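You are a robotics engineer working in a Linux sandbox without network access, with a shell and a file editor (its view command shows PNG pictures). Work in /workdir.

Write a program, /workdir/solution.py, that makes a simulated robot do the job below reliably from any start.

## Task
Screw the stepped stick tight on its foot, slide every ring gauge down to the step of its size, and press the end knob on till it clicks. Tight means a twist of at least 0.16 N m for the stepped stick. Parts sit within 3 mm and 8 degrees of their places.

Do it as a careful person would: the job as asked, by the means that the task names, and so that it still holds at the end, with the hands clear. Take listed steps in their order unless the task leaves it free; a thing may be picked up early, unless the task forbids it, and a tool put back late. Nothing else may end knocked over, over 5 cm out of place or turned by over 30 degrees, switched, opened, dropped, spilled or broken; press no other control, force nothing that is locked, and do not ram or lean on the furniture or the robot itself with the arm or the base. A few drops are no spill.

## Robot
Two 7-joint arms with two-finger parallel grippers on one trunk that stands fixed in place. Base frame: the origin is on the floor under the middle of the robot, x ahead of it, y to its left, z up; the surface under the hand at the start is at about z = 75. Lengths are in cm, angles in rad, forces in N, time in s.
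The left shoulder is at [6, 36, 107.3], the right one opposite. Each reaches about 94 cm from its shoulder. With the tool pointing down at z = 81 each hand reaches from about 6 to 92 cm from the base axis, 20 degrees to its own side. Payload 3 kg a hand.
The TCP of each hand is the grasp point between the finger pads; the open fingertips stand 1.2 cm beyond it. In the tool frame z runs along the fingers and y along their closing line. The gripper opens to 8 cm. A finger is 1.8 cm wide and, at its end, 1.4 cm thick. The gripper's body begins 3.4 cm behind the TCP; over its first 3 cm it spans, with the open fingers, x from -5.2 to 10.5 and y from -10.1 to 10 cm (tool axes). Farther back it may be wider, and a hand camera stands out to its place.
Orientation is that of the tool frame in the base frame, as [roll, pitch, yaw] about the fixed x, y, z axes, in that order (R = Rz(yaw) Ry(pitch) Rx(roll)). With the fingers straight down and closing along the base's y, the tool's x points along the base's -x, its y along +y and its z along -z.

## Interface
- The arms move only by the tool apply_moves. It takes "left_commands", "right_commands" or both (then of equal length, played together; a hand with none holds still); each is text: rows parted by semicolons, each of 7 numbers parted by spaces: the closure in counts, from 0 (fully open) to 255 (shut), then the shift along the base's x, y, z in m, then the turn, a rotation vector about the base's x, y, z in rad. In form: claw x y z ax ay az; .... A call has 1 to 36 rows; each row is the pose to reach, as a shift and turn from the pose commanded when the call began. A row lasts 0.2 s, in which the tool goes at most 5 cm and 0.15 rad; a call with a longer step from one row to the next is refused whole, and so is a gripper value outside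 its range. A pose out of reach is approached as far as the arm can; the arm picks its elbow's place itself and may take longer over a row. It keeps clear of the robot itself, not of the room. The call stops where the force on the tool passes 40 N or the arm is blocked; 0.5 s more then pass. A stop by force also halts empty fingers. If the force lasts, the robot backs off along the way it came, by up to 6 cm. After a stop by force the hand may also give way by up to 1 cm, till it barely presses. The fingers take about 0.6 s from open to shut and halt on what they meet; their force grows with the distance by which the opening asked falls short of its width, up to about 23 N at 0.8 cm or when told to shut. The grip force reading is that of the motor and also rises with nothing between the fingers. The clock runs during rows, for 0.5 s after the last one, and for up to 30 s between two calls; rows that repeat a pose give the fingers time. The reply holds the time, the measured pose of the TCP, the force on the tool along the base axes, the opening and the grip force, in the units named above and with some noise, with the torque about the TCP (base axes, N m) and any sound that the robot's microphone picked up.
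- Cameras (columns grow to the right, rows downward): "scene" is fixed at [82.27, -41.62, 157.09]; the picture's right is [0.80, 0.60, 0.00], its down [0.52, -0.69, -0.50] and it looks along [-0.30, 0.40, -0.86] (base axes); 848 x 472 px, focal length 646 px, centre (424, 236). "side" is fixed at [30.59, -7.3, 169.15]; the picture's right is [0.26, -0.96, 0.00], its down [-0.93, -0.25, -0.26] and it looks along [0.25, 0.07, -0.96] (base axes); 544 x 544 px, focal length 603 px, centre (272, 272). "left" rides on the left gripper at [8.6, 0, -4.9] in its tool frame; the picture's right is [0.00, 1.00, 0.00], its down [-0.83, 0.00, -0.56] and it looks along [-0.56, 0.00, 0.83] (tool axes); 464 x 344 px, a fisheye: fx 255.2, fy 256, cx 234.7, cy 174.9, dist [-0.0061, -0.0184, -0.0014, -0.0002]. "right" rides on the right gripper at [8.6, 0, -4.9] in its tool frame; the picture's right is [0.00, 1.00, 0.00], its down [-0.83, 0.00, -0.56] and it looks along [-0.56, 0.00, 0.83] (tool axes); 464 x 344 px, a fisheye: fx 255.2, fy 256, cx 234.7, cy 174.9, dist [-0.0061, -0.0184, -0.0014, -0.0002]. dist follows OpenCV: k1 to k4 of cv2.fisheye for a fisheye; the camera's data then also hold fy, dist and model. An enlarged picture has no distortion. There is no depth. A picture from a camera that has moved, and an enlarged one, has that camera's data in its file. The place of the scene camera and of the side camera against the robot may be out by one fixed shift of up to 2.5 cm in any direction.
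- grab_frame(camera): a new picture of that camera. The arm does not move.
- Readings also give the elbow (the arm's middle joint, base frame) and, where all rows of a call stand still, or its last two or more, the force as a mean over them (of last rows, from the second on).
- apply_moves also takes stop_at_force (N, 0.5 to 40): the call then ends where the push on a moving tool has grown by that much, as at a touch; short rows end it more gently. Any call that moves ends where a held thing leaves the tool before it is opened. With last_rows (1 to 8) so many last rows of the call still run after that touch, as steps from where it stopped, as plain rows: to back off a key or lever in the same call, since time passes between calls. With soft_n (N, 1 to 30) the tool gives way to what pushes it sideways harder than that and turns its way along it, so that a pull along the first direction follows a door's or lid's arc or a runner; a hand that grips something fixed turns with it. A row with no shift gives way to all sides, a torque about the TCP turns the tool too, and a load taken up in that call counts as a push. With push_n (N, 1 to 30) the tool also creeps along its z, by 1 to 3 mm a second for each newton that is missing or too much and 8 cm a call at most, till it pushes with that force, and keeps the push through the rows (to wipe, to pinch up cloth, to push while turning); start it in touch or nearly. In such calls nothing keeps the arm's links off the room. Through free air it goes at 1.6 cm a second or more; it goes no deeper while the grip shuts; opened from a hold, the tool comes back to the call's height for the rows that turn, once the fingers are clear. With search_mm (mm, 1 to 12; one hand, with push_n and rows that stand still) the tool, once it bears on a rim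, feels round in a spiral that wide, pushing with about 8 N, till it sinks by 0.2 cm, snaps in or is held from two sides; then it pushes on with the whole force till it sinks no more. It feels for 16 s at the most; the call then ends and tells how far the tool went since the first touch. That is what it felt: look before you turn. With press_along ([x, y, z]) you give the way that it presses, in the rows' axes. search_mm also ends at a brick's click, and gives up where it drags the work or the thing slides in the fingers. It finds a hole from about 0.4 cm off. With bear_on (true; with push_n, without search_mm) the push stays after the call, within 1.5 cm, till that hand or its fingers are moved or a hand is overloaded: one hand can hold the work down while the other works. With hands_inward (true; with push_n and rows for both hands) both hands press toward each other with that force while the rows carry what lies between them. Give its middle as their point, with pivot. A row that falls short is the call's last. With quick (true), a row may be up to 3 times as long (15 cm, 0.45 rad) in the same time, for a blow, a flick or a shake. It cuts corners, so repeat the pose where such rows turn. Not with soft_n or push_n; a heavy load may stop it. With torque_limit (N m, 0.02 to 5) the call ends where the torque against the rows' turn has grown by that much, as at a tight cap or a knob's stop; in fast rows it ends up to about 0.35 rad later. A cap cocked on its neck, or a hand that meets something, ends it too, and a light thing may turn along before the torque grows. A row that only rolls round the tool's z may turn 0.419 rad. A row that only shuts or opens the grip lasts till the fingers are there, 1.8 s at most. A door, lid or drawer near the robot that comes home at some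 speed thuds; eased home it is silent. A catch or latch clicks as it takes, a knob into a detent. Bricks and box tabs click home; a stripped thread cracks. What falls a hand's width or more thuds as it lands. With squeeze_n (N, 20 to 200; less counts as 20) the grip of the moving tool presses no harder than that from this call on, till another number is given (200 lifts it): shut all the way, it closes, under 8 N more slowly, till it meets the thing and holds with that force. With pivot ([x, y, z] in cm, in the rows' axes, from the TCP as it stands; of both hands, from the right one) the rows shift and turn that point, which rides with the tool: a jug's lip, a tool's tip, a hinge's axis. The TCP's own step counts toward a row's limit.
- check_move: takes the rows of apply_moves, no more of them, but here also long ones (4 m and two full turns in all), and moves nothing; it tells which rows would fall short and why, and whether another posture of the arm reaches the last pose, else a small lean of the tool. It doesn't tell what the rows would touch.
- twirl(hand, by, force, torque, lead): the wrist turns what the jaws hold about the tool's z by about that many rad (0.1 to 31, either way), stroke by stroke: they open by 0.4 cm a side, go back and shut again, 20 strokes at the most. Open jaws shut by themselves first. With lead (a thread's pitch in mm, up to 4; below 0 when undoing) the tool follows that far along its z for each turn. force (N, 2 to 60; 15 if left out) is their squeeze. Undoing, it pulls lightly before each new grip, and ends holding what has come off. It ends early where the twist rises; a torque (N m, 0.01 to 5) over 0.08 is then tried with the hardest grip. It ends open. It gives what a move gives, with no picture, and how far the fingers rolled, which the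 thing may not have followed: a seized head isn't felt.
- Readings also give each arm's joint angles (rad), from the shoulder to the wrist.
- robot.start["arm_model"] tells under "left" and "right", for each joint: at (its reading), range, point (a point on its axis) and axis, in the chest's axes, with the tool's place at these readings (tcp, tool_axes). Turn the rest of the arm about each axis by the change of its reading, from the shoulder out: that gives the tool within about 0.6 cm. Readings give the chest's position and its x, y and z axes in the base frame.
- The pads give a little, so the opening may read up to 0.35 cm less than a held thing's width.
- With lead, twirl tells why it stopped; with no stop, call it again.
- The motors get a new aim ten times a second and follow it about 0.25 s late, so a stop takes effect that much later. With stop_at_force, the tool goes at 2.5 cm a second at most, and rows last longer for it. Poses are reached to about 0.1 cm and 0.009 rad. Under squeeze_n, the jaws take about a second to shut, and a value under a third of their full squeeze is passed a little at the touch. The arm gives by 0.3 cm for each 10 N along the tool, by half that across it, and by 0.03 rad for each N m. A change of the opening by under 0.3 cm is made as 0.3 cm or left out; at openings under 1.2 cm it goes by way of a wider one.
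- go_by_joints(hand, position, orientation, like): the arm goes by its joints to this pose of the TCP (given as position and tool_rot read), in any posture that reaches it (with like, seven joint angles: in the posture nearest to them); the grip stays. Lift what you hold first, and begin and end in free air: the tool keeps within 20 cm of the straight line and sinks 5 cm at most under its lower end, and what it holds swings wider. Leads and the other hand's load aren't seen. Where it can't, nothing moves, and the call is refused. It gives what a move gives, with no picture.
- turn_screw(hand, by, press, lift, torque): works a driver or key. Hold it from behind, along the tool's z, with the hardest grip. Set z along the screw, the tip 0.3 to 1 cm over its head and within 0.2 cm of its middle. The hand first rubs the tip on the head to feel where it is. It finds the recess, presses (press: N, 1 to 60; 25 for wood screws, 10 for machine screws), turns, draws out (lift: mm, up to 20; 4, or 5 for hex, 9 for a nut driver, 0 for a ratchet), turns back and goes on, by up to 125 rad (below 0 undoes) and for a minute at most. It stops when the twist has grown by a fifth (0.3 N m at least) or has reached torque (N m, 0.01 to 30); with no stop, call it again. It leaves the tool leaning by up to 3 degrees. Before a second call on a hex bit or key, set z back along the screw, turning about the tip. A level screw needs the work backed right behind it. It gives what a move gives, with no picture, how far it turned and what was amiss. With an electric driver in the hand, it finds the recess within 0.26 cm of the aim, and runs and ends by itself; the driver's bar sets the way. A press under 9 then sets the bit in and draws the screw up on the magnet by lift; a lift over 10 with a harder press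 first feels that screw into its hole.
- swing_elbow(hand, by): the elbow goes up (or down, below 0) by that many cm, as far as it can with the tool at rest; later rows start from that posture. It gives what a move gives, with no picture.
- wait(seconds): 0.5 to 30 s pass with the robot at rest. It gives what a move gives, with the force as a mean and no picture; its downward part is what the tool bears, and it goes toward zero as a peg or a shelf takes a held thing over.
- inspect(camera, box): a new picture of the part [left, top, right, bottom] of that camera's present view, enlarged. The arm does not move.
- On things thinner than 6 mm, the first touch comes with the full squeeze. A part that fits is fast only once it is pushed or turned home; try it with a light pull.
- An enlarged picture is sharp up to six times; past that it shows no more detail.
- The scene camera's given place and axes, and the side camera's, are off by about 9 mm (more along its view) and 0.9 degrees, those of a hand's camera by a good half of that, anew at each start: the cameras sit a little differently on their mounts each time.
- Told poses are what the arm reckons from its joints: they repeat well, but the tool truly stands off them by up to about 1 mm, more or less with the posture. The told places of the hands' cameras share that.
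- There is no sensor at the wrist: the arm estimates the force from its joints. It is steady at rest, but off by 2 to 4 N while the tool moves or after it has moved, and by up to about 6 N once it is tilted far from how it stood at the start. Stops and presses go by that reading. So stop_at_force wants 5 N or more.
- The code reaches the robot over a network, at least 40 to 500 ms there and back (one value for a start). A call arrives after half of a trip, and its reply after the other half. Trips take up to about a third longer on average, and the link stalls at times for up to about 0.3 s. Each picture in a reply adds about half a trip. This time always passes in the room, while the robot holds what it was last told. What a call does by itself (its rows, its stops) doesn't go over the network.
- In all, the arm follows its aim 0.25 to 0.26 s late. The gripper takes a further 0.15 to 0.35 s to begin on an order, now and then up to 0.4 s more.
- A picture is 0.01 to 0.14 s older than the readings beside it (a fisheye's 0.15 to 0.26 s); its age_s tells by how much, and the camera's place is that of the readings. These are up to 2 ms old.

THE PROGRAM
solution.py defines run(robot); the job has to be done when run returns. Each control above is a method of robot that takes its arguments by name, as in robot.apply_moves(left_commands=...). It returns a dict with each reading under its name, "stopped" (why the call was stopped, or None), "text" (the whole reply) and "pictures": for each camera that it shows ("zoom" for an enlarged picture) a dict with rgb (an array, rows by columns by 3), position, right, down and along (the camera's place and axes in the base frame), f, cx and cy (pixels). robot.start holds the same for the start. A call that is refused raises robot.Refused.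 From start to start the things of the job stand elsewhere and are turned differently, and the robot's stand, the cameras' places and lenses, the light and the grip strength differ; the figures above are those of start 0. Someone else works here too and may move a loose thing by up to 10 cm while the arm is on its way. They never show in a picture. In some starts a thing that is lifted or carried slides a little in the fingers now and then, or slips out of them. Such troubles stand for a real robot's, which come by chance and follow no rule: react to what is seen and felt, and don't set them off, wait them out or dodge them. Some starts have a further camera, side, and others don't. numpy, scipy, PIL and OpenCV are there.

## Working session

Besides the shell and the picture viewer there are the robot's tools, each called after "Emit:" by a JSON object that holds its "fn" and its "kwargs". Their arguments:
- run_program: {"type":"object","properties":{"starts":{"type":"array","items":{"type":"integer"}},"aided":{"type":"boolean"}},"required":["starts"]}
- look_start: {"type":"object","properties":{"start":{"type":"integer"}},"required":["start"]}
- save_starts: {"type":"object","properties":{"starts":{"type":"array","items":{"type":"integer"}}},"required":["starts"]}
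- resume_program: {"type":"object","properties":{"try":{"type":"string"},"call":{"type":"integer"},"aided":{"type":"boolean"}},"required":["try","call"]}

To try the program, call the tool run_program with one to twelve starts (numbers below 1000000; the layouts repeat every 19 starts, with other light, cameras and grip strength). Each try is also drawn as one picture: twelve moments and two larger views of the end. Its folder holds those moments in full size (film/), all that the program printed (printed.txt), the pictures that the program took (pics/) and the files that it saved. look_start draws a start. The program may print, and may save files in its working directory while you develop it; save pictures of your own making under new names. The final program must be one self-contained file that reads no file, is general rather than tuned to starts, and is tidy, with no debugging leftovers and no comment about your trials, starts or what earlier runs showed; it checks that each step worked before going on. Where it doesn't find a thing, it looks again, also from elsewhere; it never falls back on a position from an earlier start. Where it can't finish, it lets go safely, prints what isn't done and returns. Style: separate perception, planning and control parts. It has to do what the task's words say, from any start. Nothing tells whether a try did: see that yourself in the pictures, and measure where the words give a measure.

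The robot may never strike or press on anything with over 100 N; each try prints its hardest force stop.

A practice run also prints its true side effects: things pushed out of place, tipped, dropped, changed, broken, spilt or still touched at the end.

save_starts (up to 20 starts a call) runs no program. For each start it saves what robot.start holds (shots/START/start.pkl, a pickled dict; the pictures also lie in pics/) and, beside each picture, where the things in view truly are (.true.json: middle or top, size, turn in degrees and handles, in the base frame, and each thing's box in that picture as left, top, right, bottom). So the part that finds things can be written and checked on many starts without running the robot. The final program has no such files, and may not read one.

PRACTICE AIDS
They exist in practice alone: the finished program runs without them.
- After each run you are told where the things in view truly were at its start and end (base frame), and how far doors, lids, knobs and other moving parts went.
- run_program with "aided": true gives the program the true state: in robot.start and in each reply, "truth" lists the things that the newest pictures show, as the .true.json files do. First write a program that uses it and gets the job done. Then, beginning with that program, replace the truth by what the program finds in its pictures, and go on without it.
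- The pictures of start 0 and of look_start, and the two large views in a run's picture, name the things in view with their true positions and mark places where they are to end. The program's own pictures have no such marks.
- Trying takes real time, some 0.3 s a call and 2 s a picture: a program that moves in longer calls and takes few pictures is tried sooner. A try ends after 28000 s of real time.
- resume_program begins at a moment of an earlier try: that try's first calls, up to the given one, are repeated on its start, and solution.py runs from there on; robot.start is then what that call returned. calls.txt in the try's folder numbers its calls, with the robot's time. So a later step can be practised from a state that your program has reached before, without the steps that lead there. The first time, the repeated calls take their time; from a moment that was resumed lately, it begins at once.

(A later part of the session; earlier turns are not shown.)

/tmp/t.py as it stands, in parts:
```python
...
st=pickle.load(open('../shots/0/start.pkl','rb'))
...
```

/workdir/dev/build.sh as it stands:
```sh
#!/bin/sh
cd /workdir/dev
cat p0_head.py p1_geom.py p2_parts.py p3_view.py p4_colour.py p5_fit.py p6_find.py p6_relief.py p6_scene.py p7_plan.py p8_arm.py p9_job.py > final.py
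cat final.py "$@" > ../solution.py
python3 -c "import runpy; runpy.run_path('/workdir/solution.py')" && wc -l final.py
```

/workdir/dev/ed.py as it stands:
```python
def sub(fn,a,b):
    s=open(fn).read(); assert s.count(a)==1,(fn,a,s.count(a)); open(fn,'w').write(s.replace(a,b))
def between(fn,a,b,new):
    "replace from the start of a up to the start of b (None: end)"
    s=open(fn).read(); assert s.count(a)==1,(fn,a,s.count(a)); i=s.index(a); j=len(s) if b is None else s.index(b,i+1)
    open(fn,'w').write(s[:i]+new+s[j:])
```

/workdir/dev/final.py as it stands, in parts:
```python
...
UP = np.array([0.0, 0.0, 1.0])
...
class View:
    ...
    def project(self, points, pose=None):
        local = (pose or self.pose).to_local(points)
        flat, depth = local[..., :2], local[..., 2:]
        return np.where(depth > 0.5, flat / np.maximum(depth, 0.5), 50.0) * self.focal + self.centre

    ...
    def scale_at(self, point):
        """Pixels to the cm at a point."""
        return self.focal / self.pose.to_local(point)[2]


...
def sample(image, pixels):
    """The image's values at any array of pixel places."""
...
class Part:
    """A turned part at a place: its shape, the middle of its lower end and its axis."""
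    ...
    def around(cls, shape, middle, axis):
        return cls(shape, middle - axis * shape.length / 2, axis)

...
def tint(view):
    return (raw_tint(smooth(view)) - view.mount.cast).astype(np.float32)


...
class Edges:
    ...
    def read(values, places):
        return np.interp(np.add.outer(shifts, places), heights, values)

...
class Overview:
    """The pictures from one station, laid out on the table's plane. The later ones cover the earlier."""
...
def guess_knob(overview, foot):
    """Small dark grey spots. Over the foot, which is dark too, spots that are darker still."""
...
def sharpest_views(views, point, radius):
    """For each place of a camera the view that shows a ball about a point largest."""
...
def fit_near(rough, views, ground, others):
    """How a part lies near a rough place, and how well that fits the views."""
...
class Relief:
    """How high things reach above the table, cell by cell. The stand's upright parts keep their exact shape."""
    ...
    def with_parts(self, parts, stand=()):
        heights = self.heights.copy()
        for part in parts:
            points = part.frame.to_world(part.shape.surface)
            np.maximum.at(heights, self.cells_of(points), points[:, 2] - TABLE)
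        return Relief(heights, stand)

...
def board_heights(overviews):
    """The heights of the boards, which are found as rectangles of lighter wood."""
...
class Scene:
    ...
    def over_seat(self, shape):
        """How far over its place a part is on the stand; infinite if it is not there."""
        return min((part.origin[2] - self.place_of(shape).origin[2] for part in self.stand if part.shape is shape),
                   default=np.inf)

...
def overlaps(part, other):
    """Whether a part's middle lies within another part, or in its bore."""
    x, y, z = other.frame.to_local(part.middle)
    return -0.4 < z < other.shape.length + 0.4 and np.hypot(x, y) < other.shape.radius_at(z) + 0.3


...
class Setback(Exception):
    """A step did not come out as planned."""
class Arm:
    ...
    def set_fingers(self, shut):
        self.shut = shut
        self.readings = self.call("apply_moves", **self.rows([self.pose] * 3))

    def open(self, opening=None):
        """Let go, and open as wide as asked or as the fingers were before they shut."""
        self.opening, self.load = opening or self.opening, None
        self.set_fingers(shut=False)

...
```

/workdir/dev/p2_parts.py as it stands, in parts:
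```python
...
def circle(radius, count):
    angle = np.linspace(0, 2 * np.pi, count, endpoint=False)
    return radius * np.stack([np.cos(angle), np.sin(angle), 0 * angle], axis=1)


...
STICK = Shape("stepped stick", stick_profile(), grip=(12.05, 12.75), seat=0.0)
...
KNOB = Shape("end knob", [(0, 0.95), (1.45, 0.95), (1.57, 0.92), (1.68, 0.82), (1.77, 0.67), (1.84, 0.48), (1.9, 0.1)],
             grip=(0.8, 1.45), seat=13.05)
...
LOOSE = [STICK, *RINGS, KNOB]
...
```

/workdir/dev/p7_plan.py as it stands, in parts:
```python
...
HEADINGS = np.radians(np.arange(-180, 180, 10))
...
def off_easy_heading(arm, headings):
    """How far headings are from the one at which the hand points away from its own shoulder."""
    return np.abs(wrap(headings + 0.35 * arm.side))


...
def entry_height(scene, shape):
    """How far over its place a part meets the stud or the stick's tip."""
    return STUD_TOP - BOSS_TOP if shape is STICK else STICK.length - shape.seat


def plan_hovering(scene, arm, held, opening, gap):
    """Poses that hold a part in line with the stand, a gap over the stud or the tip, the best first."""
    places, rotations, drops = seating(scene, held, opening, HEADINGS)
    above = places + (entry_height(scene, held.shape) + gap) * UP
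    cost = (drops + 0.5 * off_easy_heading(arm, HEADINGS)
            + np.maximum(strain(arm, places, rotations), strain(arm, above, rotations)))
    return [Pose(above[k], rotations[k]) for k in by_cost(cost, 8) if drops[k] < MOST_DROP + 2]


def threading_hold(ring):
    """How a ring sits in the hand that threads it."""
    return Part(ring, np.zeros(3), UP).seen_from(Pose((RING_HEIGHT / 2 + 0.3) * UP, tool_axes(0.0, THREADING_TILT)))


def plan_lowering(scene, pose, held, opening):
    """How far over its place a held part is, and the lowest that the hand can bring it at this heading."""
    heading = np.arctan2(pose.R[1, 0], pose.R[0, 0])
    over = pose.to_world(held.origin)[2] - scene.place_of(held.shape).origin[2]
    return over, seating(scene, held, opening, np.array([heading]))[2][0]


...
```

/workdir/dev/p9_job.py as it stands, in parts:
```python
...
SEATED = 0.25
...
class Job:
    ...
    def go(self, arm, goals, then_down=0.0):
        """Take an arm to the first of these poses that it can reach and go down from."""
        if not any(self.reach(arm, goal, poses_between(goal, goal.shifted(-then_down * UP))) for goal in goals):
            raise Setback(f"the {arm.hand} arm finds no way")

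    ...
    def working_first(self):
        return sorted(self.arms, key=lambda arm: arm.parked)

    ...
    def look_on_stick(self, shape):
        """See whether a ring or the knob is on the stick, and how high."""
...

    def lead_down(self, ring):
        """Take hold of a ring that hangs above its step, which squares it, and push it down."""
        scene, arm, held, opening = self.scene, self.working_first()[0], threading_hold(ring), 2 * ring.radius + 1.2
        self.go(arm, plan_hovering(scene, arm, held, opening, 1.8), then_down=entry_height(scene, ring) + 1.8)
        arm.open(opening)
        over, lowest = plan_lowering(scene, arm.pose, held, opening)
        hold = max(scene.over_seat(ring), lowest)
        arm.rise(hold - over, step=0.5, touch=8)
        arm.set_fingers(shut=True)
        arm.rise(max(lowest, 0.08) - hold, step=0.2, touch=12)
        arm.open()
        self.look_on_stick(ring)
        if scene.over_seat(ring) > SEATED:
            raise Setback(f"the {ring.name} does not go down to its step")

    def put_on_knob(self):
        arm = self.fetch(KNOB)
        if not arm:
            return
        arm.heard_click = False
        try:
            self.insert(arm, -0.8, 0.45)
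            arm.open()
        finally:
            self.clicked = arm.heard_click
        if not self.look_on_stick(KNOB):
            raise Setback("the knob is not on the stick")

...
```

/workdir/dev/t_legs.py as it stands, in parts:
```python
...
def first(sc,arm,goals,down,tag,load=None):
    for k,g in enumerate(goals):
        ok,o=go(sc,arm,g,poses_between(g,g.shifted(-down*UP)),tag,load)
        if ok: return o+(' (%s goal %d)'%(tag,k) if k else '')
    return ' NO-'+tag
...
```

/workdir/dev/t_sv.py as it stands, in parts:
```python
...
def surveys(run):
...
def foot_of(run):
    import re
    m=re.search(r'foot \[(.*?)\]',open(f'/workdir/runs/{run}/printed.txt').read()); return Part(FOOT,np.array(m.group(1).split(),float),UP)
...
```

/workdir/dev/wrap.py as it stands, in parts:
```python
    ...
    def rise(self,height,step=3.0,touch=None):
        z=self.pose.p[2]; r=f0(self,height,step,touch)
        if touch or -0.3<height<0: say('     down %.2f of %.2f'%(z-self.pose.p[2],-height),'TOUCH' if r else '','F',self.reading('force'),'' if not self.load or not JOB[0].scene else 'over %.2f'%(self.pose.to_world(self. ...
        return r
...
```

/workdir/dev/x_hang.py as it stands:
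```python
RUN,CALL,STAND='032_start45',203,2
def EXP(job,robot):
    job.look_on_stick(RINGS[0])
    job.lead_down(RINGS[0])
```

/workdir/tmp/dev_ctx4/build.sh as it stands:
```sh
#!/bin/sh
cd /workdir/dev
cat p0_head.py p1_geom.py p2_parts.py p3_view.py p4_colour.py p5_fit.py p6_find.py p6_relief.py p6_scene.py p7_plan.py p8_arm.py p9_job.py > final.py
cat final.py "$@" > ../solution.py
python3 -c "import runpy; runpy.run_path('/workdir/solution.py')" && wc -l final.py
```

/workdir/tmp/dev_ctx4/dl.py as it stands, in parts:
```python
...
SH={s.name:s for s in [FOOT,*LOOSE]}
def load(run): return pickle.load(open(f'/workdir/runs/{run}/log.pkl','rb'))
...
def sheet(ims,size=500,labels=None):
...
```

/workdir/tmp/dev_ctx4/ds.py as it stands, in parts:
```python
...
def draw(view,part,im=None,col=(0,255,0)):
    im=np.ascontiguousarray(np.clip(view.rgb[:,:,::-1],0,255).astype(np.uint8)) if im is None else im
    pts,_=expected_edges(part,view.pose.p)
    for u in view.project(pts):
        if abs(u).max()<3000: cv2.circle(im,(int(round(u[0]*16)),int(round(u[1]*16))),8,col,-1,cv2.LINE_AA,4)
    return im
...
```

```bash
cd /workdir/dev; python3 - <<'E'
exec(open('dl.py').read())
for run in ('029_start29','029_start34','030_start49','032_start45','035_start45'):
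    D=load(run); print(run)
    for ev in D['ev']:
        if ev[0]=='find_on_stick':
            n,o,a=ev[3][-1]; st=ev[3][0][1]
            if SH[n].bore and o[2]-st[2]-SH[n].seat>0.4:
                p=D['log'][ev[1]-1]; e=np.array(p['position'])-o
                nxt=[(k,r) for nn,k,r in D.get('calls',[]) if nn=='apply_moves' and r['t']>ev[2] and 'stop_at_force' in k][:1]
                h=[x for x in nxt[0][0] if x.endswith('commands')][0].split('_')[0] if nxt else None
                print('  ',n[:5],ev[1]-1,'t %.0f'%ev[2],'lean dir %.0f tilt %.1f'%(np.degrees(np.arctan2(a[1],a[0])),np.degrees(np.arccos(a[2]))),'eye dir %.0f'%np.degrees(np.arctan2(e[1],e[0])),'next squeeze closing %.0f at t %.0f'%(np.degrees(nxt[0][1][h+'_tool_rot'][2])+90,nxt[0][1]['t']) if nxt else '')
E
grep -n -A4 lead_down ../runs/029_start29/printed.txt ../runs/029_start34/printed.txt ../runs/030_start49/printed.txt | cut -c1-170
```

```text
029_start29
   blue  104 t 605 lean dir -18 tilt 6.8 eye dir -100 next squeeze closing 110 at t 619
   blue  105 t 636 lean dir -72 tilt 6.5 eye dir -100 next squeeze closing 90 at t 712
   blue  106 t 645 lean dir -75 tilt 5.5 eye dir -140 next squeeze closing 90 at t 712
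029_start34
   green 137 t 829 lean dir -10 tilt 6.0 eye dir -100 next squeeze closing 80 at t 842
030_start49
   green 289 t 1189 lean dir 117 tilt 5.6 eye dir -101 next squeeze closing 110 at t 1202
032_start45
   blue  62 t 495 lean dir 40 tilt 5.4 eye dir 100 next squeeze closing 100 at t 508
   blue  63 t 520 lean dir 24 tilt 7.4 eye dir 100 next squeeze closing 100 at t 606
   blue  64 t 529 lean dir 60 tilt 6.5 eye dir 140 next squeeze closing 100 at t 606
035_start45
   blue  0 t 499 lean dir 25 tilt 6.5 eye dir 100 next squeeze closing 100 at t 513
   blue  1 t 525 lean dir 38 tilt 5.5 eye dir 100 
../runs/029_start29/printed.txt:52:  605 #291 lead_down blue ring gauge
../runs/029_start29/printed.txt-53-  619 #295      down 11.35 of 11.30  F [-0.4 -0.5  0.8] 
../runs/029_start29/printed.txt-54-  626 #297      down 0.00 of -0.00  F [-0.1 -1.6  1.3] 
../runs/029_start29/printed.txt-55-  636 #302    find_on_stick p105 blue r 0.94 over 0.80 err[ 0.01  0.03 -0.05] tilt 7/8
../runs/029_start29/printed.txt-56-Setback: the blue ring gauge does not go down to its step.
--
../runs/029_start29/printed.txt:62:  688 #354 lead_down blue ring gauge
../runs/029_start29/printed.txt-63-  712 #358      down 11.30 of 11.31  F [ 1.3 -0.6  0.8] 
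../runs/029_start29/printed.txt-64-  715 #360      down 0.00 of -0.00  F [2.5 1.8 1.9] 
../runs/029_start29/printed.txt-65-  725 #365    find_on_stick p139 blue r 0.74 over -0.11 err[-0.01  0.05 -0.16] tilt 2/0
../runs/029_start29/printed.txt-66-  725 #365 slide_on_ring orange ring gauge
--
../runs/029_start34/printed.txt:69:  829 #378 lead_down green ring gauge
../runs/029_start34/printed.txt-70-  842 #382      down 9.77 of 9.84  F [-0.8 -1.5  1. ] 
../runs/029_start34/printed.txt-71-  846 #384      down 0.58 of 0.75  F [-0.7 -1.9  3.6] 
../runs/029_start34/printed.txt-72-  856 #389    find_on_stick p138 green  0.79 over -0.02 err[ 0.   -0.05  0.03] tilt 2/1
../runs/029_start34/printed.txt-73-  856 #389 slide_on_ring purple ring gauge
--
../runs/030_start49/printed.txt:103: 1189 #670 lead_down green ring gauge
../runs/030_start49/printed.txt-104- 1202 #674      down 9.51 of 9.50  F [0.9 1.3 2.8] 
../runs/030_start49/printed.txt-105- 1205 #676      down 0.15 of 1.07 TOUCH F [3.2 0.  1.8] 
../runs/030_start49/printed.txt-106- 1215 #681    find_on_stick p290 green  0.91 over 0.01 err[0.02 0.03 0.06] tilt 2/1
../runs/030_start49/printed.txt-107- 1215 #681 slide_on_ring purple ring gauge
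```

```bash
cd /workdir/dev; python3 - <<'E'
from ed import *
sub('p7_plan.py','''def plan_hovering(scene, arm, held, opening, gap):
    """Poses that hold a part in line with the stand, a gap over the stud or the tip, the best first."""''','''def plan_hovering(scene, arm, held, opening, gap, turned=0.0):
    """Poses that hold a part in line with the stand, a gap over the stud or the tip, the best first.

    The best heading is the arm's easiest, turned by so much."""''')
sub('p7_plan.py','cost = (drops + 0.5 * off_easy_heading(arm, HEADINGS)','cost = (drops + 0.5 * off_easy_heading(arm, HEADINGS - turned)')
between('p9_job.py','    def lead_down(self, ring):','    def put_on_knob(self):','''    def lead_down(self, ring):
        """Take hold of a ring that hangs cocked above its step, from side after side till it is square and goes down."""
        scene, arm, held, opening = self.scene, self.working_first()[0], threading_hold(ring), 2 * ring.radius + 1.2
        for turned in (0.0, -arm.side, arm.side):
            self.go(arm, plan_hovering(scene, arm, held, opening, 1.8, turned), entry_height(scene, ring) + 1.8)
            arm.open(opening)
            over, lowest = plan_lowering(scene, arm.pose, held, opening)
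            hold = max(scene.over_seat(ring), lowest + 0.15)
            arm.rise(hold - over, step=0.5, touch=8)
            arm.set_fingers(shut=True)
            arm.rise(max(lowest, 0.08) - hold, step=0.2, touch=12)
            arm.open()
            if self.look_on_stick(ring) and scene.over_seat(ring) <= SEATED:
                return
            if scene.over_seat(ring) == np.inf:
                break
        raise Setback(f"the {ring.name} does not go down to its step")

''')
E
./build.sh wrap.py res.py x_hang.py
```

```text
2274 final.py
```

Emit:
{"fn": "resume_program", "kwargs": {"try": "032_start45", "call": 203}}

```text
start 45: the program ran to its end; ended at 556 s after 29 calls; force stops 0; side effects: none; picture: runs/036_start45/film.png
truly, at the start (base frame, cm): blue ring gauge middle [71.7, 12.6, 75.4], turned 51.0 degrees; orange ring gauge middle [48.4, 0.7, 75.4], turned 58.0 degrees; green ring gauge middle [52.2, 13.1, 75.4], turned 25.0 degrees; purple ring gauge middle [73.2, -6.9, 76.1], turned -59.0 degrees; yellow ring gauge middle [57.4, 14.8, 75.4], turned -48.0 degrees; red ring gauge middle [56.5, 1.6, 75.4], turned 24.0 degrees; teal ring gauge middle [57.1, -16.0, 76.4], turned 95.0 degrees; stepped stick middle [68.2, 28.4, 76.7], turned 151.0 degrees; end knob middle [75.1, 0.1, 75.9], turned 75.0 degrees; stick board middle [64.1, 23.5, 76.0], turned -96.0 degrees; crucible middle [64.6, 43.3, 76.8], turned -80.0 degrees; crucible carriage middle [55.0, 43.0, 75.9], turned -93.0 degrees; plaster flask middle [64.5, 52.0, 78.3], turned -90.0 degrees; gauge board middle [64.4, -10.9, 75.8], turned -92.0 degrees; flask cradle middle [55.0, 51.5, 76.3], turned -86.0 degrees; flask chock middle [64.5, 52.0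, 76.2], turned -90.0 degrees
truly, at the end (base frame, cm): blue ring gauge middle [65.5, 6.5, 78.9], turned 144.0 degrees; orange ring gauge middle [48.4, 0.7, 75.4], turned 58.0 degrees; green ring gauge middle [52.2, 13.1, 75.4], turned 25.0 degrees; purple ring gauge middle [73.2, -6.9, 76.1], turned -59.0 degrees; yellow ring gauge middle [57.4, 14.8, 75.4], turned -48.0 degrees; red ring gauge middle [56.5, 1.6, 75.4], turned 24.0 degrees; teal ring gauge middle [57.1, -16.0, 76.4], turned 95.0 degrees; stepped stick middle [65.5, 6.5, 83.6], turned -11.0 degrees; end knob middle [75.1, 0.1, 75.9], turned 75.0 degrees; stick board middle [64.1, 23.5, 76.0], turned -96.0 degrees; gauge leaflet middle [89.8, 19.8, 88.3], turned -93.0 degrees; gauge board middle [64.4, -10.9, 75.8], turned -92.0 degrees; crucible middle [64.6, 43.3, 76.8], turned -80.0 degrees; crucible carriage middle [55.0, 43.0, 75.9], turned -93.0 degrees; plaster flask middle [64.5, 52.0, 78.3], turned -90.0 degrees; flask chock middle [64.5, 52.0, 76.2], turned -90.0 degrees
  499 #5    find_on_stick p0 blue r 0.76 over 1.00
  499 #5 lead_down blue ring gauge
  513 #9      down 11.74 of 11.68  F [-0.3 -0.4  2.4] 
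  516 #11      down 0.00 of 0.15  F [0.3 0.6 5.2] 
  525 #16    find_on_stick p1 blue r 0.72 over 1.00
  541 #21      down 11.64 of 11.65  F [-1.4 -0.1  1.5] 
  544 #23      down 0.19 of 0.15  F [-0.7  0.3  3.1] 
  556 #29    find_on_stick p2 blue r 0.64 over 0.06
  556 #29 END pics 3 cpu 1 elbow ymax 34 ymin -36 zmin 127
```

```bash
cd /workdir/dev; echo "RUN,CALL,STAND='032_start45',420,8" > x_res.py; ./build.sh wrap.py res.py x_res.py
```

```text
2274 final.py
```

Emit:
{"fn": "resume_program", "kwargs": {"try": "032_start45", "call": 420, "aided": true}}

```text
start 45: the program ran to its end; ended at 1159 s after 137 calls; force stops 0; side effects: none; picture: runs/037_start45/film.png
truly, at the start (base frame, cm): blue ring gauge middle [71.7, 12.6, 75.4], turned 51.0 degrees; orange ring gauge middle [48.4, 0.7, 75.4], turned 58.0 degrees; green ring gauge middle [52.2, 13.1, 75.4], turned 25.0 degrees; purple ring gauge middle [73.2, -6.9, 76.1], turned -59.0 degrees; yellow ring gauge middle [57.4, 14.8, 75.4], turned -48.0 degrees; red ring gauge middle [56.5, 1.6, 75.4], turned 24.0 degrees; teal ring gauge middle [57.1, -16.0, 76.4], turned 95.0 degrees; stepped stick middle [68.2, 28.4, 76.7], turned 151.0 degrees; end knob middle [75.1, 0.1, 75.9], turned 75.0 degrees; stick board middle [64.1, 23.5, 76.0], turned -96.0 degrees; crucible middle [64.6, 43.3, 76.8], turned -80.0 degrees; crucible carriage middle [55.0, 43.0, 75.9], turned -93.0 degrees; plaster flask middle [64.5, 52.0, 78.3], turned -90.0 degrees; gauge board middle [64.4, -10.9, 75.8], turned -92.0 degrees; flask cradle middle [55.0, 51.5, 76.3], turned -86.0 degrees; flask chock middle [64.5, 52.0, 76.2], turned -90.0 degrees
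truly, at the end (base frame, cm): blue ring gauge middle [65.5, 6.5, 78.9], turned 141.0 degrees; orange ring gauge middle [65.5, 6.5, 80.4], turned 54.0 degrees; green ring gauge middle [65.5, 6.5, 82.0], turned 7.0 degrees; purple ring gauge middle [72.7, 1.4, 76.2], turned 45.0 degrees; yellow ring gauge middle [65.5, 6.5, 85.2], turned 21.0 degrees; red ring gauge middle [65.5, 6.5, 86.8], turned 14.0 degrees; teal ring gauge middle [57.1, -16.0, 76.4], turned 95.0 degrees; stepped stick middle [65.5, 6.5, 83.6], turned -11.0 degrees; end knob middle [65.5, 6.5, 90.6], turned 85.0 degrees; crucible carriage middle [55.0, 43.0, 75.9], turned -93.0 degrees
  913 #1 survey 
  920 #5    find_on_stick p0 end kn 0.00 over -0.40 err[-9.61  6.37 14.3 ] tilt 0/0
  960 #36    read_scene p18 foot [65.49  6.47 75.  ] end  [75.2  0.1 76. ] 0 MISSING []
  960 #36 put_on_knob 
  960 #36 put_aside end knob
Setback: the hand has no room to take the end knob.
  960 #36 recover 
  978 #39 survey 
  986 #43    find_on_stick p19 end kn 0.00 over 0.44 err[-9.61  6.37 15.14] tilt 0/0
 1024 #73    read_scene p37 foot [65.49  6.47 75.  ] end  [75.2  0.1 76. ] 0 MISSING []
 1024 #73 put_on_knob 
 1024 #73 put_aside end knob
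Setback: the hand has no room to take the end knob.
 1024 #73 recover 
 1043 #76 survey 
 1053 #81    find_on_stick p38 end kn 0.00 over 0.30 err[-9.61  6.37 15.  ] tilt 0/0
 1092 #111    read_scene p55 foot [65.49  6.47 75.  ] end  [75.2  0.2 76. ] 0 MISSING []
 1092 #111 put_on_knob 
 1115 #115    find_again p56 end kn 0.80 moved[-0.16 -0.04  0.  ] tilt 0.0 err[-0.04  0.01  0.05] tilt 0/0
 1122 #118    take left h-30 t-0 c0.8 w1.75 z76.41
 1129 #123    find_in_hand p57 end kn 0.71 moved[-0.16  0.03 -0.12] tilt 0.7 err[-0.29  0.03 -0.1 ] tilt 1/0
 1129 #123    axis_as_seen p57 [-0.05  0.02  0.  ]
 1132 #125      down 0.73 of 0.74  F [ 0.1 -0.4  1.5] over 1.26
 1136 #126     apply_moves stopped in row 2 (left hand): it sank and bears again, or is held from two sides; the commanded pose is now the measured one ['heard: snap']
 1136 #126    feel_down ['the left tool went since the first touch: [-0.24, 0.06, -0.86]', 'stopped in row 2 (left hand): it sank and bears again, or is held from two sides; the commanded pose is now the measured one']
 1149 #132    find_on_stick p58 end kn 0.73 over 0.03 err[-0.   -0.07  0.03] tilt 0/0
 1152 #134 take_posture left [ 1.3  -0.36 -0.9 ] -> [ 0.49 -0.23 -0.12] at [ 52.  19. 104.]
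Done: the stick is tight, and the rings and the knob are on.
 1159 #137 END pics 59 cpu 54 elbow ymax 44 ymin -39 zmin 111
```

```bash
cd /workdir/dev; cat > k4.py <<'E'
import sys; sys.argv=sys.argv[:1]+sys.argv[1:]
exec(open('t_sv.py').read().split("if __name__")[0])
ims=[];lab=[]
for run,which in (('032_start46',(0,1,2)),('030_start38',(1,2,3))):
  foot=foot_of(run)
  for k,(i,st,T,D) in enumerate(surveys(run)):
    if k not in which or 'end knob' not in T: continue
    c=np.array(T['end knob']['centre']); print(run,i,c)
    ovs=[Overview(v) for v,_ in st]; views=[v for p in st for v in itertools.chain(*p)]
    ground=Relief(board_heights(ovs)).with_parts([foot])
    for o in ovs:
        G=guess_knob(o,foot); print('   guesses',[np.round(g.middle-c,1) for g in G])
        for g in G:
            if np.linalg.norm((g.middle-c)[:2])<2: p,s=fit_near(g,views,ground,[foot]); print('      fit',p.middle-c,np.degrees(p.tilt).round(),round(s,2))
    p,s=fit_near(Part.around(KNOB,c,UP),views,ground,[foot]); print('   from truth',p.middle-c,round(s,2))
    for v in sharpest_views(views,c,2):
        u=v.project(c).astype(int); r=int(3.5*v.scale_at(c)); im=draw(v,Part.around(KNOB,c,UP),r=4)[max(u[1]-r,0):u[1]+r,max(u[0]-r,0):u[0]+r]; ims.append(im); lab.append(f'{run} p{i}')
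sheet(ims,250,lab)
E
python3 k4.py
```

```text
032_start46 47 [49.9  8.9 76.9]
   guesses [array([-0.5, -0.4, -0.9]), array([13.1, 42.6, -0.9]), array([15.3, -4.8, -0.3])]
      fit [-0.05  0.05  0.05] 0.0 0.35
   guesses [array([-0.5,  1. , -0.9]), array([12.9,  4.7, -0.9]), array([16.3, -9.8, -0.3]), array([ 15.3, -12.3,  -0.3])]
      fit [-0.05  0.06  0.05] 0.0 0.35
   from truth [-0.05  0.05  0.05] 0.35
032_start46 92 [49.9  8.9 76.9]
   guesses [array([-0.5, -0.4, -0.9]), array([13.1, 42.6, -0.9]), array([16.3, -5.6, -0.3]), array([13.8, -6.4, -0.3])]
      fit [-0.04  0.08  0.05] 0.0 0.33
   guesses [array([-0.6,  1. , -0.9]), array([15.9,  1. , -0.9]), array([16.4, -9.2, -0.3]), array([ 13.4, -11.7,  -0.3])]
      fit [-0.04  0.08  0.05] 0.0 0.33
   from truth [-0.08 -0.01  0.22] 0.43
032_start46 128 [49.9  8.9 76.9]
   guesses [array([-0.5, -0.4, -0.9]), array([13.1, 42.6, -0.9]), array([16.7, -5.5, -0.3]), array([14. , -6. , -0.3])]
      fit [-0.03  0.04  0.05] 0.0 0.37
   guesses [array([-0.5,  1. , -0.9]), array([18. , -3.9, -0.9]), array([15.9, -9.2, -0.3]), array([ 13.4, -11.7,  -0.3])]
      fit [-0.03  0.04  0.05] 0.0 0.37
   from truth [-0.03  0.04  0.05] 0.37
030_start38 96 [72.   8.5 75.9]
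   guesses [array([0.1, 0.2, 0.1]), array([-19.4,  21.7,   0.1]), array([ -5.8, -13.8,   0.7]), array([ -8.5, -16.2,   0.7])]
      fit [0.14 0.06 0.05] 0.0 0.4
   guesses [array([ 0.1, -0. ,  0.1]), array([-18.2,  41.8,   0.1]), array([ -4.5, -11. ,   0.7]), array([ -8.2, -11. ,   0.7])]
      fit [0.14 0.06 0.05] 0.0 0.4
   from truth [0.14 0.06 0.05] 0.39
030_start38 136 [72.   8.5 75.9]
   guesses [array([ 0.1, -0. ,  0.1]), array([-9. , 37.6,  0.1]), array([ -5.5, -10.1,   0.7]), array([ -8. , -10.4,   0.7])]
      fit [0.12 0.05 0.05] 0.0 0.36
   guesses [array([-0. ,  0.1,  0.1]), array([-14.7, -13.4,   0.1]), array([ -6.2, -13.8,   0.7]), array([ -8.5, -16.2,   0.7])]
      fit [0.12 0.05 0.05] 0.0 0.36
   from truth [0.12 0.05 0.05] 0.36
030_start38 167 [72.   8.5 75.9]
   guesses [array([0.1, 0.2, 0.1]), array([-19.4,  21.7,   0.1]), array([ -6.2, -13.8,   0.7]), array([ -8.5, -16.3,   0.7])]
      fit [0.13 0.06 0.05] 0.0 0.4
   guesses [array([ 0.2, -0. ,  0.1]), array([-9. , 37.6,  0.1]), array([ -5.5, -10.1,   0.7]), array([ -8.1, -10.4,   0.7])]
      fit [0.13 0.06 0.05] 0.0 0.4
   from truth [0.13 0.06 0.05] 0.4
```

View /workdir/tmp/sheet.png

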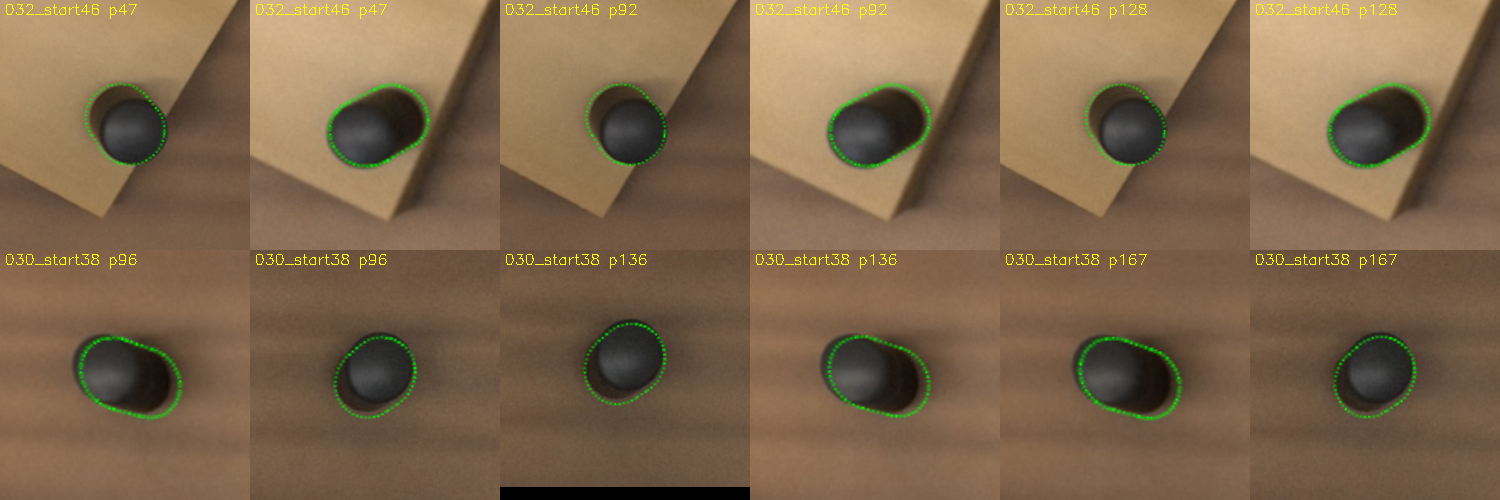

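```bash
cd /workdir/dev; cat p4_colour.py | sed -n 1,102p; cat > k5.py <<'E'
exec(open('t_sv.py').read().split("if __name__")[0])
import os
def one(run):
  out=[]
  try: foot=foot_of(run)
  except Exception: return out
  for k,(i,st,T,D) in enumerate(surveys(run)):
    if k>=3 or 'end knob' not in T: continue
    c=np.array(T['end knob']['centre'])
    ovs=[Overview(v) for v,_ in st]; views=[v for p in st for v in itertools.chain(*p)]
    ground=Relief(board_heights(ovs)).with_parts([foot])
    known=[]
    for s in LOOSE[:-1]:
        t=T.get(s.name)
        if t and s.bore: known.append(Part.around(s,np.array(t['centre']),UP))
        elif t and t['tilt']<5: known.append(Part.around(s,np.array(t['centre']),UP))
    R=[g for o in ovs for g in guess_knob(o,foot) if not any(overlaps(g,x) for x in known)]
    for n,g in enumerate(R):
        if any(np.linalg.norm(g.origin-e.origin)<0.6 for e in R[:n]): continue
        p,s=fit_near(g,views,ground,[foot,*known]); V=sharpest_views(views,g.middle,1.95)
        if not V or s<0.1: continue
        body=p.middle+0.5*np.vstack([np.eye(3),-np.eye(3)]); top=p.middle+0.8*UP+circle(0.45,8)
        f=lambda pts,fn=looks_dark: np.mean([sample(fn(v),v.project(pts)) for v in V])
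        u=V[0].project(p.middle).astype(int); r=int(3*V[0].scale_at(p.middle))
        out.append(dict(run=run,i=i,d=np.linalg.norm(p.middle-c),s=s,body=f(body),top=f(top),light=f(top,lightness),off=p.middle-foot.origin,tilt=np.degrees(p.tilt),tt=T['end knob']['tilt'],im=cv2.resize(draw(V[0],p,r=4)[max(u[1]-r,0):u[1]+r,max(u[0]-r,0):u[0]+r],(150,150))))
  return out
if __name__=='__main__':
    runs=[r for r in sorted(os.listdir('/workdir/runs')) if '027'<=r<'033']
    res=[x for o in Pool(2,maxtasksperchild=1).imap(one,runs) for x in o]; pickle.dump(res,open('/workdir/tmp/k5.pkl','wb'))
E
time python3 k5.py; python3 - <<'E'
import pickle,numpy as np
np.set_printoptions(precision=1,suppress=True)
R=pickle.load(open('/workdir/tmp/k5.pkl','rb'))
for r in R: r['e']=r['s']/max(r['body'],1e-3); r['n']=r['e']*r['top']
T=sorted([r for r in R if r['d']<0.6],key=lambda r:r['s']); F=sorted([r for r in R if r['d']>2],key=lambda r:-max(r['s'],r['n']))
print(len(T),len(F))
for r in T[:16]+F[:16]: print(r['run'],r['i'],'d%.1f s%.2f edge%.2f body%.2f top%.2f new%.2f light%.2f tilt %.0f/%d'%(r['d'],r['s'],r['e'],r['body'],r['top'],r['n'],r['light'],r['tilt'],r['tt']),r['off'])
E
```

```text
# ======================================================================================================
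# Perception: colours
# ======================================================================================================

TABLE_TINT = np.array([0.26, -0.29])
USUAL_BRIGHTNESS = 95.0

# For each ring: in which direction (degrees) its tint lies from the table's, within how much, and how far at least.
RING_TINTS = dict(zip(RINGS, [(130, 18, 0.62), (299, 16, 0.25), (215, 22, 0.3), (68, 20, 0.3), (263, 18, 0.25),
                              (0, 22, 0.3), (175, 14, 0.45)]))


def ramp(value, zero, one):
    return np.clip((value - zero) / (one - zero), 0, 1).astype(np.float32)


@once_per_view
def smooth(view):
    return cv2.GaussianBlur(view.rgb.astype(np.float32), (0, 0), 0.8)


def raw_tint(colour):
    """Red and blue against green, in logarithms: it does not change with shade, and grey is zero."""
    log = np.log(colour + 6)
    return log[..., [0, 2]] - log[..., [1]]


def colour_cast(view):
    """The cast of a camera, from a picture that shows mostly table."""
    tints, cast = raw_tint(smooth(view)).reshape(-1, 2) - TABLE_TINT, np.zeros(2)
    for spread in (0.22, 0.12, 0.06, 0.05):
        near = tints[np.linalg.norm(tints - cast, axis=1) < spread]
        cast = np.median(near, axis=0) if len(near) else cast
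    return cast


@once_per_view
def tint(view):
    return (raw_tint(smooth(view)) - view.mount.cast).astype(np.float32)


@once_per_view
def off_wood(view):
    """For each pixel how far its tint is from the table's, and in which direction (degrees)."""
    a, b = np.moveaxis(tint(view) - TABLE_TINT, -1, 0)
    return np.hypot(a, b), np.degrees(np.arctan2(b, a))


@once_per_view
def table_brightness(view):
    green = smooth(view)[..., 1]
    wood = green[(off_wood(view)[0] < 0.06) & (green > 35)]
    return np.median(wood) if len(wood) > 4000 else USUAL_BRIGHTNESS


@once_per_view
def lightness(view):
    """Brightness with the table's in this picture as 1."""
    return smooth(view)[..., 1] / table_brightness(view)


@once_per_view
def greyness(view):
    return ramp(np.linalg.norm(tint(view), axis=-1), 0.30, 0.17)


@once_per_view
def looks_wooden(view):
    coloured = ramp(np.linalg.norm(tint(view), axis=-1), 0.22, 0.28)
    return coloured * ramp(off_wood(view)[0], 0.27, 0.2) * ramp(lightness(view), 0.12, 0.22)


@once_per_view
def looks_dark(view):
    dull = ramp(np.linalg.norm(tint(view), axis=-1), 0.5, 0.4)
    return np.maximum(greyness(view) * ramp(lightness(view), 1.5, 1.1), dull * ramp(lightness(view), 0.55, 0.35))


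@once_per_view
def looks_metal(view):
    return greyness(view) * ramp(lightness(view), 0.5, 0.9)


@once_per_view
def has_tint_of(view, ring):
    direction, spread, least = RING_TINTS[ring]
    distance, angle = off_wood(view)
    return ramp(distance, least - 0.1, least + 0.05) * ramp(np.abs((angle - direction + 180) % 360 - 180),
                                                            spread + 8, spread - 2)


@once_per_view
def looks_like(view, shape):
    """For each pixel how much it looks like the part; of a ring, the bright face most."""
    if shape in RING_TINTS:
        tinted, brightness = has_tint_of(view, shape), smooth(view).max(axis=-1)
        face = np.percentile(brightness[tinted > 0.5], 90) if (tinted > 0.5).any() else 255
        return tinted * ramp(brightness, -0.3 * face, face)
    if shape is KNOB:
        return looks_dark(view) * ramp(np.log(lightness(view) + 0.02), 0.5, -1.9)
    return looks_metal(view) if shape is STICK else looks_dark(view)multiprocessing.pool.RemoteTraceback: 
"""
Traceback (most recent call last):
  File "/workdir/dev/k5.py", line 7, in one
    for k,(i,st,T,D) in enumerate(surveys(run)):
                        ~~~~~~~~~^^^^^^^^^^^^^^
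  File "<string>", line 6, in surveys
  File "<string>", line 6, in load
FileNotFoundError: [Errno 2] No such file or directory: '/workdir/runs/027_start26/log.pkl'
"""

The above exception was the direct cause of the following exception:

Traceback (most recent call last):
  File "/workdir/dev/k5.py", line 29, in <module>
    res=[x for o in Pool(2,maxtasksperchild=1).imap(one,runs) for x in o]; pickle.dump(res,open('/workdir/tmp/k5.pkl','wb'))
                    ~~~~~~~~~~~~~~~~~~~~~~~~~~~~~~~^^^^^^^^^^
FileNotFoundError: [Errno 2] No such file or directory: '/workdir/runs/027_start26/log.pkl'

real	0m12.698s
user	0m23.800s
sys	0m0.739s
Traceback (most recent call last):
  File "<stdin>", line 3, in <module>
FileNotFoundError: [Errno 2] No such file or directory: '/workdir/tmp/k5.pkl'
```

```bash
cd /workdir/dev; sed -i "s|if '027'<=r<'033'\]|if '027'<=r<'033' and os.path.exists(f'/workdir/runs/{r}/log.pkl')]|" k5.py; time python3 k5.py; cat > k6.py <<'E'
exec(open('dl.py').read())
np.set_printoptions(precision=1,suppress=True)
R=pickle.load(open('/workdir/tmp/k5.pkl','rb'))
for r in R: r['e']=r['s']/max(r['body'],1e-3); r['n']=r['e']*r['top']
T=sorted([r for r in R if r['d']<0.6],key=lambda r:r['s']); F=sorted([r for r in R if r['d']>2],key=lambda r:-max(r['s'],r['n']))
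print(len(T),len(F))
for r in T[:15]+F[:15]: print(r['run'],r['i'],'d%.1f s%.2f edge%.2f body%.2f top%.2f new%.2f light%.2f tilt %.0f/%d'%(r['d'],r['s'],r['e'],r['body'],r['top'],r['n'],r['light'],r['tilt'],r['tt']),r['off'])
sheet([r['im'] for r in T[:10]+F[:20]],150)
E
python3 k6.py
```

```text
53 143
032_start46 92 d0.1 s0.33 edge0.33 body1.00 top1.00 new0.33 light0.66 tilt 0/0 [-15.7   7.5   2. ]
032_start46 92 d0.1 s0.33 edge0.33 body1.00 top1.00 new0.33 light0.66 tilt 0/0 [-15.7   7.5   2. ]
032_start46 47 d0.1 s0.35 edge0.35 body1.00 top1.00 new0.35 light0.67 tilt 0/0 [-15.7   7.5   2. ]
032_start46 47 d0.1 s0.35 edge0.35 body1.00 top1.00 new0.35 light0.67 tilt 0/0 [-15.7   7.5   2. ]
030_start37 48 d0.2 s0.35 edge0.35 body1.00 top1.00 new0.35 light0.65 tilt 0/10 [-2.9  3.   1.8]
030_start37 48 d0.2 s0.35 edge0.35 body1.00 top1.00 new0.35 light0.65 tilt 0/10 [-2.9  3.   1.8]
030_start38 136 d0.1 s0.36 edge0.36 body1.00 top1.00 new0.36 light0.63 tilt 0/0 [ 6.6 12.   1. ]
029_start34 132 d0.2 s0.37 edge0.37 body1.00 top1.00 new0.37 light0.59 tilt 0/0 [  7.1 -14.3   1. ]
032_start46 128 d0.1 s0.37 edge0.37 body1.00 top1.00 new0.37 light0.65 tilt 0/0 [-15.7   7.5   2. ]
032_start46 128 d0.1 s0.37 edge0.37 body1.00 top1.00 new0.37 light0.65 tilt 0/0 [-15.7   7.5   2. ]
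030_start38 50 d0.2 s0.38 edge0.38 body1.00 top1.00 new0.38 light0.63 tilt 0/0 [ 6.6 12.   1. ]
031_start37 47 d0.2 s0.39 edge0.39 body1.00 top1.00 new0.39 light0.65 tilt 0/10 [-2.9  2.9  1.8]
030_start38 96 d0.2 s0.40 edge0.40 body1.00 top1.00 new0.40 light0.62 tilt 0/0 [ 6.6 12.   1. ]
031_start37 47 d0.2 s0.40 edge0.40 body1.00 top1.00 new0.40 light0.65 tilt 0/10 [-2.9  2.9  1.8]
030_start37 133 d0.1 s0.41 edge0.41 body1.00 top1.00 new0.41 light0.65 tilt 0/0 [-13.2   9.5   1. ]
027_start29 92 d50.6 s0.48 edge0.56 body0.86 top0.78 new0.44 light0.35 tilt 114/0 [-10.6  33.6   1.1]
029_start34 132 d13.9 s0.37 edge0.43 body0.86 top0.61 new0.26 light0.76 tilt 116/0 [ 0.3 -2.   1.7]
030_start38 136 d38.6 s0.37 edge0.46 body0.80 top0.61 new0.28 light0.97 tilt 114/0 [-2.6 49.5  1.1]
032_start45 97 d11.7 s0.34 edge0.34 body0.98 top0.84 new0.29 light0.79 tilt 0/0 [-0.9 -1.5  2.5]
029_start29 51 d50.7 s0.34 edge0.40 body0.84 top0.51 new0.20 light0.54 tilt 115/0 [-10.4  33.9   1.1]
029_start34 132 d17.0 s0.32 edge0.39 body0.84 top0.68 new0.26 light0.91 tilt 103/0 [-1.7  0.4  2.2]
032_start46 128 d44.7 s0.29 edge0.31 body0.93 top0.95 new0.30 light0.97 tilt 114/0 [-2.4 50.1  1.1]
029_start30 135 d20.5 s0.29 edge0.43 body0.68 top0.41 new0.18 light0.98 tilt 0/98 [ 0.3 -1.6  2.5]
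029_start29 139 d14.7 s0.27 edge0.35 body0.76 top0.77 new0.27 light0.84 tilt 0/0 [ 0.7 -1.6  2.5]
032_start45 97 d12.0 s0.27 edge0.35 body0.76 top0.62 new0.22 light0.59 tilt 117/0 [0.9 1.9 1.7]
027_start29 50 d50.9 s0.26 edge0.42 body0.63 top0.30 new0.13 light0.66 tilt 114/0 [-10.3  34.1   1.1]
027_start29 129 d50.5 s0.24 edge0.42 body0.57 top0.63 new0.26 light0.37 tilt 124/0 [-10.8  33.4   1.1]
030_start37 48 d6.0 s0.26 edge0.30 body0.84 top0.72 new0.22 light0.64 tilt 100/10 [3.2 2.5 2.1]
029_start21 48 d60.5 s0.25 edge0.36 body0.72 top0.46 new0.16 light0.88 tilt 108/0 [-10.6  65.5   1.1]
027_start29 92 d14.7 s0.25 edge0.25 body1.00 top1.00 new0.25 light0.63 tilt 0/0 [-0.9 -3.2  1.8]
real	5m21.438s
user	10m12.574s
sys	0m8.579s
```

View /workdir/tmp/sheet.png

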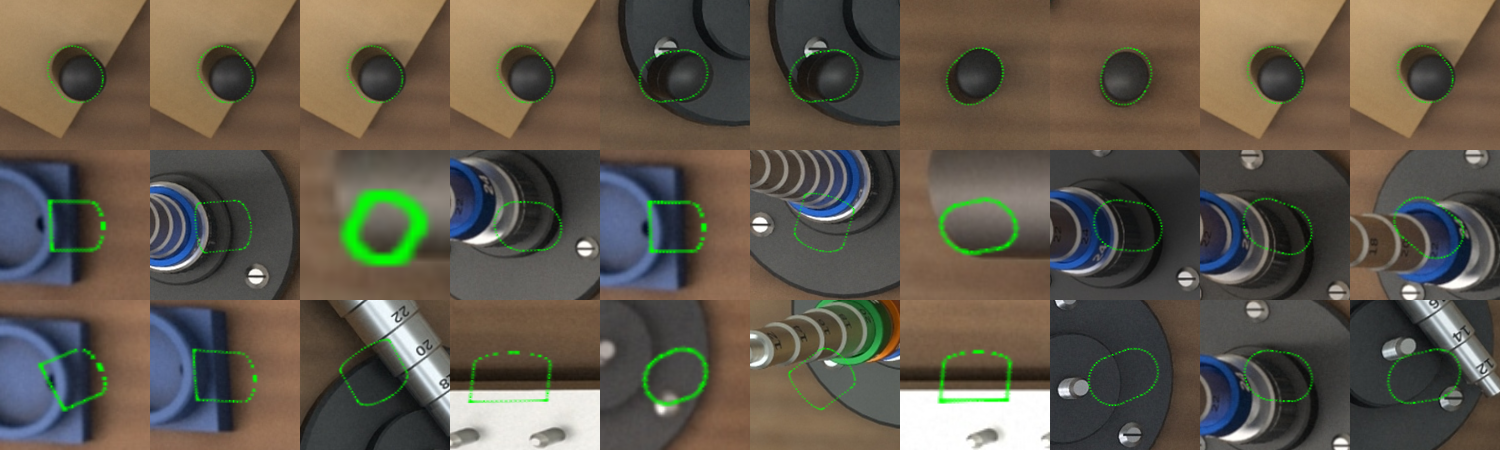

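```bash
cd /workdir/dev; python3 - <<'E'
from ed import *
sub('k5.py',"light=f(top,lightness),","light=f(top,lightness),grey=f(top,greyness),greyb=f(body,greyness),nv=len(V),scale=max(v.scale_at(p.middle) for v in V),tint=f(top,lambda v:np.linalg.norm(tint(v),axis=-1)),mounted=any(x.shape is STICK for x in known),")
sub('k5.py',"if k>=3 or","if k>=4 or")
sub('k5.py',"if '027'<=r<'033'","if ('027'<=r<'033' or r[:3]=='037')")
E
time python3 k5.py; cat > k6.py <<'E'
exec(open('dl.py').read())
np.set_printoptions(precision=1,suppress=True)
R=pickle.load(open('/workdir/tmp/k5.pkl','rb'))
for r in R: r['e']=r['s']/max(r['body'],1e-3); r['n']=r['s']*r['grey']
T=sorted([r for r in R if r['d']<0.6],key=lambda r:r['n']); F=sorted([r for r in R if r['d']>2],key=lambda r:-r['n'])
print(len(T),len(F))
for k in ('light','grey','greyb','tint'): print(k,np.percentile([r[k] for r in T],[0,5,50,95,100]).round(2).tolist())
print([(r['run'],r['d'].round(1),round(r['s'],2),r['tilt'].round(),r['tt']) for r in R if 0.6<=r['d']<=2])
for r in T[:6]+[r for r in T if r['tt']>20][:8]+F[:14]: print(r['run'],r['i'],'d%.1f s%.2f body%.2f grey%.2f tint%.2f new%.2f light%.2f tilt %.0f/%d nv%d sc%.0f'%(r['d'],r['s'],r['body'],r['grey'],r['tint'],r['n'],r['light'],r['tilt'],r['tt'],r['nv'],r['scale']),r['off'],r['mounted'])
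E
python3 k6.py
```

```text
65 187
light [0.5, 0.52, 0.61, 0.67, 0.7]
grey [1.0, 1.0, 1.0, 1.0, 1.0]
greyb [0.86, 0.93, 1.0, 1.0, 1.0]
tint [0.05, 0.05, 0.07, 0.08, 0.08]
[]
032_start46 92 d0.1 s0.33 body1.00 grey1.00 tint0.05 new0.33 light0.66 tilt 0/0 nv2 sc30 [-15.7   7.5   2. ] True
032_start46 92 d0.1 s0.33 body1.00 grey1.00 tint0.05 new0.33 light0.66 tilt 0/0 nv2 sc30 [-15.7   7.5   2. ] True
032_start46 47 d0.1 s0.35 body1.00 grey1.00 tint0.05 new0.35 light0.67 tilt 0/0 nv2 sc30 [-15.7   7.5   2. ] False
032_start46 47 d0.1 s0.35 body1.00 grey1.00 tint0.05 new0.35 light0.67 tilt 0/0 nv2 sc30 [-15.7   7.5   2. ] False
030_start37 48 d0.2 s0.35 body1.00 grey1.00 tint0.06 new0.35 light0.65 tilt 0/10 nv2 sc28 [-2.9  3.   1.8] False
030_start37 48 d0.2 s0.35 body1.00 grey1.00 tint0.06 new0.35 light0.65 tilt 0/10 nv2 sc28 [-2.9  3.   1.8] False
027_start30 50 d0.2 s0.45 body1.00 grey1.00 tint0.07 new0.45 light0.53 tilt 0/98 nv2 sc30 [-1.7 18.7  1. ] False
027_start30 177 d0.1 s0.48 body1.00 grey1.00 tint0.07 new0.48 light0.53 tilt 0/98 nv2 sc30 [-1.7 18.7  1. ] True
027_start30 90 d0.1 s0.51 body1.00 grey1.00 tint0.07 new0.51 light0.53 tilt 0/98 nv2 sc30 [-1.7 18.7  1. ] False
027_start30 128 d0.2 s0.61 body1.00 grey1.00 tint0.07 new0.61 light0.50 tilt 96/98 nv2 sc26 [-1.6 18.7  1.1] False
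032_start45 155 d0.2 s0.66 body1.00 grey1.00 tint0.07 new0.66 light0.55 tilt 99/98 nv2 sc28 [ 5.9 -2.2  1. ] True
029_start30 90 d0.1 s0.68 body1.00 grey1.00 tint0.08 new0.68 light0.53 tilt 96/98 nv2 sc30 [-1.6 18.7  1. ] False
032_start45 155 d0.2 s0.68 body1.00 grey1.00 tint0.07 new0.68 light0.55 tilt 99/98 nv2 sc28 [ 5.9 -2.2  1. ] True
029_start30 173 d0.1 s0.69 body1.00 grey1.00 tint0.08 new0.68 light0.53 tilt 98/98 nv2 sc30 [-1.6 18.7  1. ] True
032_start45 97 d11.7 s0.34 body0.98 grey0.93 tint0.11 new0.31 light0.79 tilt 0/0 nv2 sc31 [-0.9 -1.5  2.5] True
032_start46 128 d44.7 s0.29 body0.93 grey0.99 tint0.15 new0.29 light0.97 tilt 114/0 nv1 sc12 [-2.4 50.1  1.1] True
029_start34 132 d13.9 s0.37 body0.86 grey0.73 tint0.13 new0.27 light0.76 tilt 116/0 nv2 sc31 [ 0.3 -2.   1.7] True
029_start29 139 d14.7 s0.27 body0.76 grey0.96 tint0.11 new0.26 light0.84 tilt 0/0 nv2 sc26 [ 0.7 -1.6  2.5] True
029_start34 132 d17.0 s0.32 body0.84 grey0.79 tint0.16 new0.25 light0.91 tilt 103/0 nv2 sc31 [-1.7  0.4  2.2] True
027_start34 157 d16.7 s0.25 body1.00 grey1.00 tint0.04 new0.25 light0.85 tilt 91/0 nv2 sc28 [1.1 1.3 2.1] True
027_start29 92 d14.7 s0.25 body1.00 grey1.00 tint0.04 new0.25 light0.63 tilt 0/0 nv2 sc25 [-0.9 -3.2  1.8] False
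030_start38 136 d38.6 s0.37 body0.80 grey0.67 tint0.21 new0.25 light0.97 tilt 114/0 nv1 sc5 [-2.6 49.5  1.1] True
030_start49 169 d16.7 s0.30 body0.84 grey0.81 tint0.11 new0.24 light0.68 tilt 119/98 nv2 sc29 [-0.7  2.   1.6] True
031_start42 51 d28.3 s0.23 body1.00 grey1.00 tint0.03 new0.23 light0.70 tilt 121/0 nv2 sc30 [ 0.5 -2.1  2.1] False
031_start37 47 d4.4 s0.23 body1.00 grey1.00 tint0.04 new0.23 light0.69 tilt 0/10 nv2 sc29 [-1.1 -1.   2.5] False
027_start29 167 d19.2 s0.23 body0.85 grey1.00 tint0.03 new0.23 light0.92 tilt 90/0 nv2 sc26 [-1.4  2.6  1.4] False
029_start21 48 d7.7 s0.22 body1.00 grey1.00 tint0.04 new0.22 light0.89 tilt 91/0 nv2 sc30 [0.4 1.6 2.2] False
027_start30 177 d22.9 s0.27 body0.92 grey0.80 tint0.10 new0.22 light0.74 tilt 94/98 nv2 sc28 [-1.  -4.1  1.2] True
real	6m42.444s
user	12m43.131s
sys	0m9.851s
```

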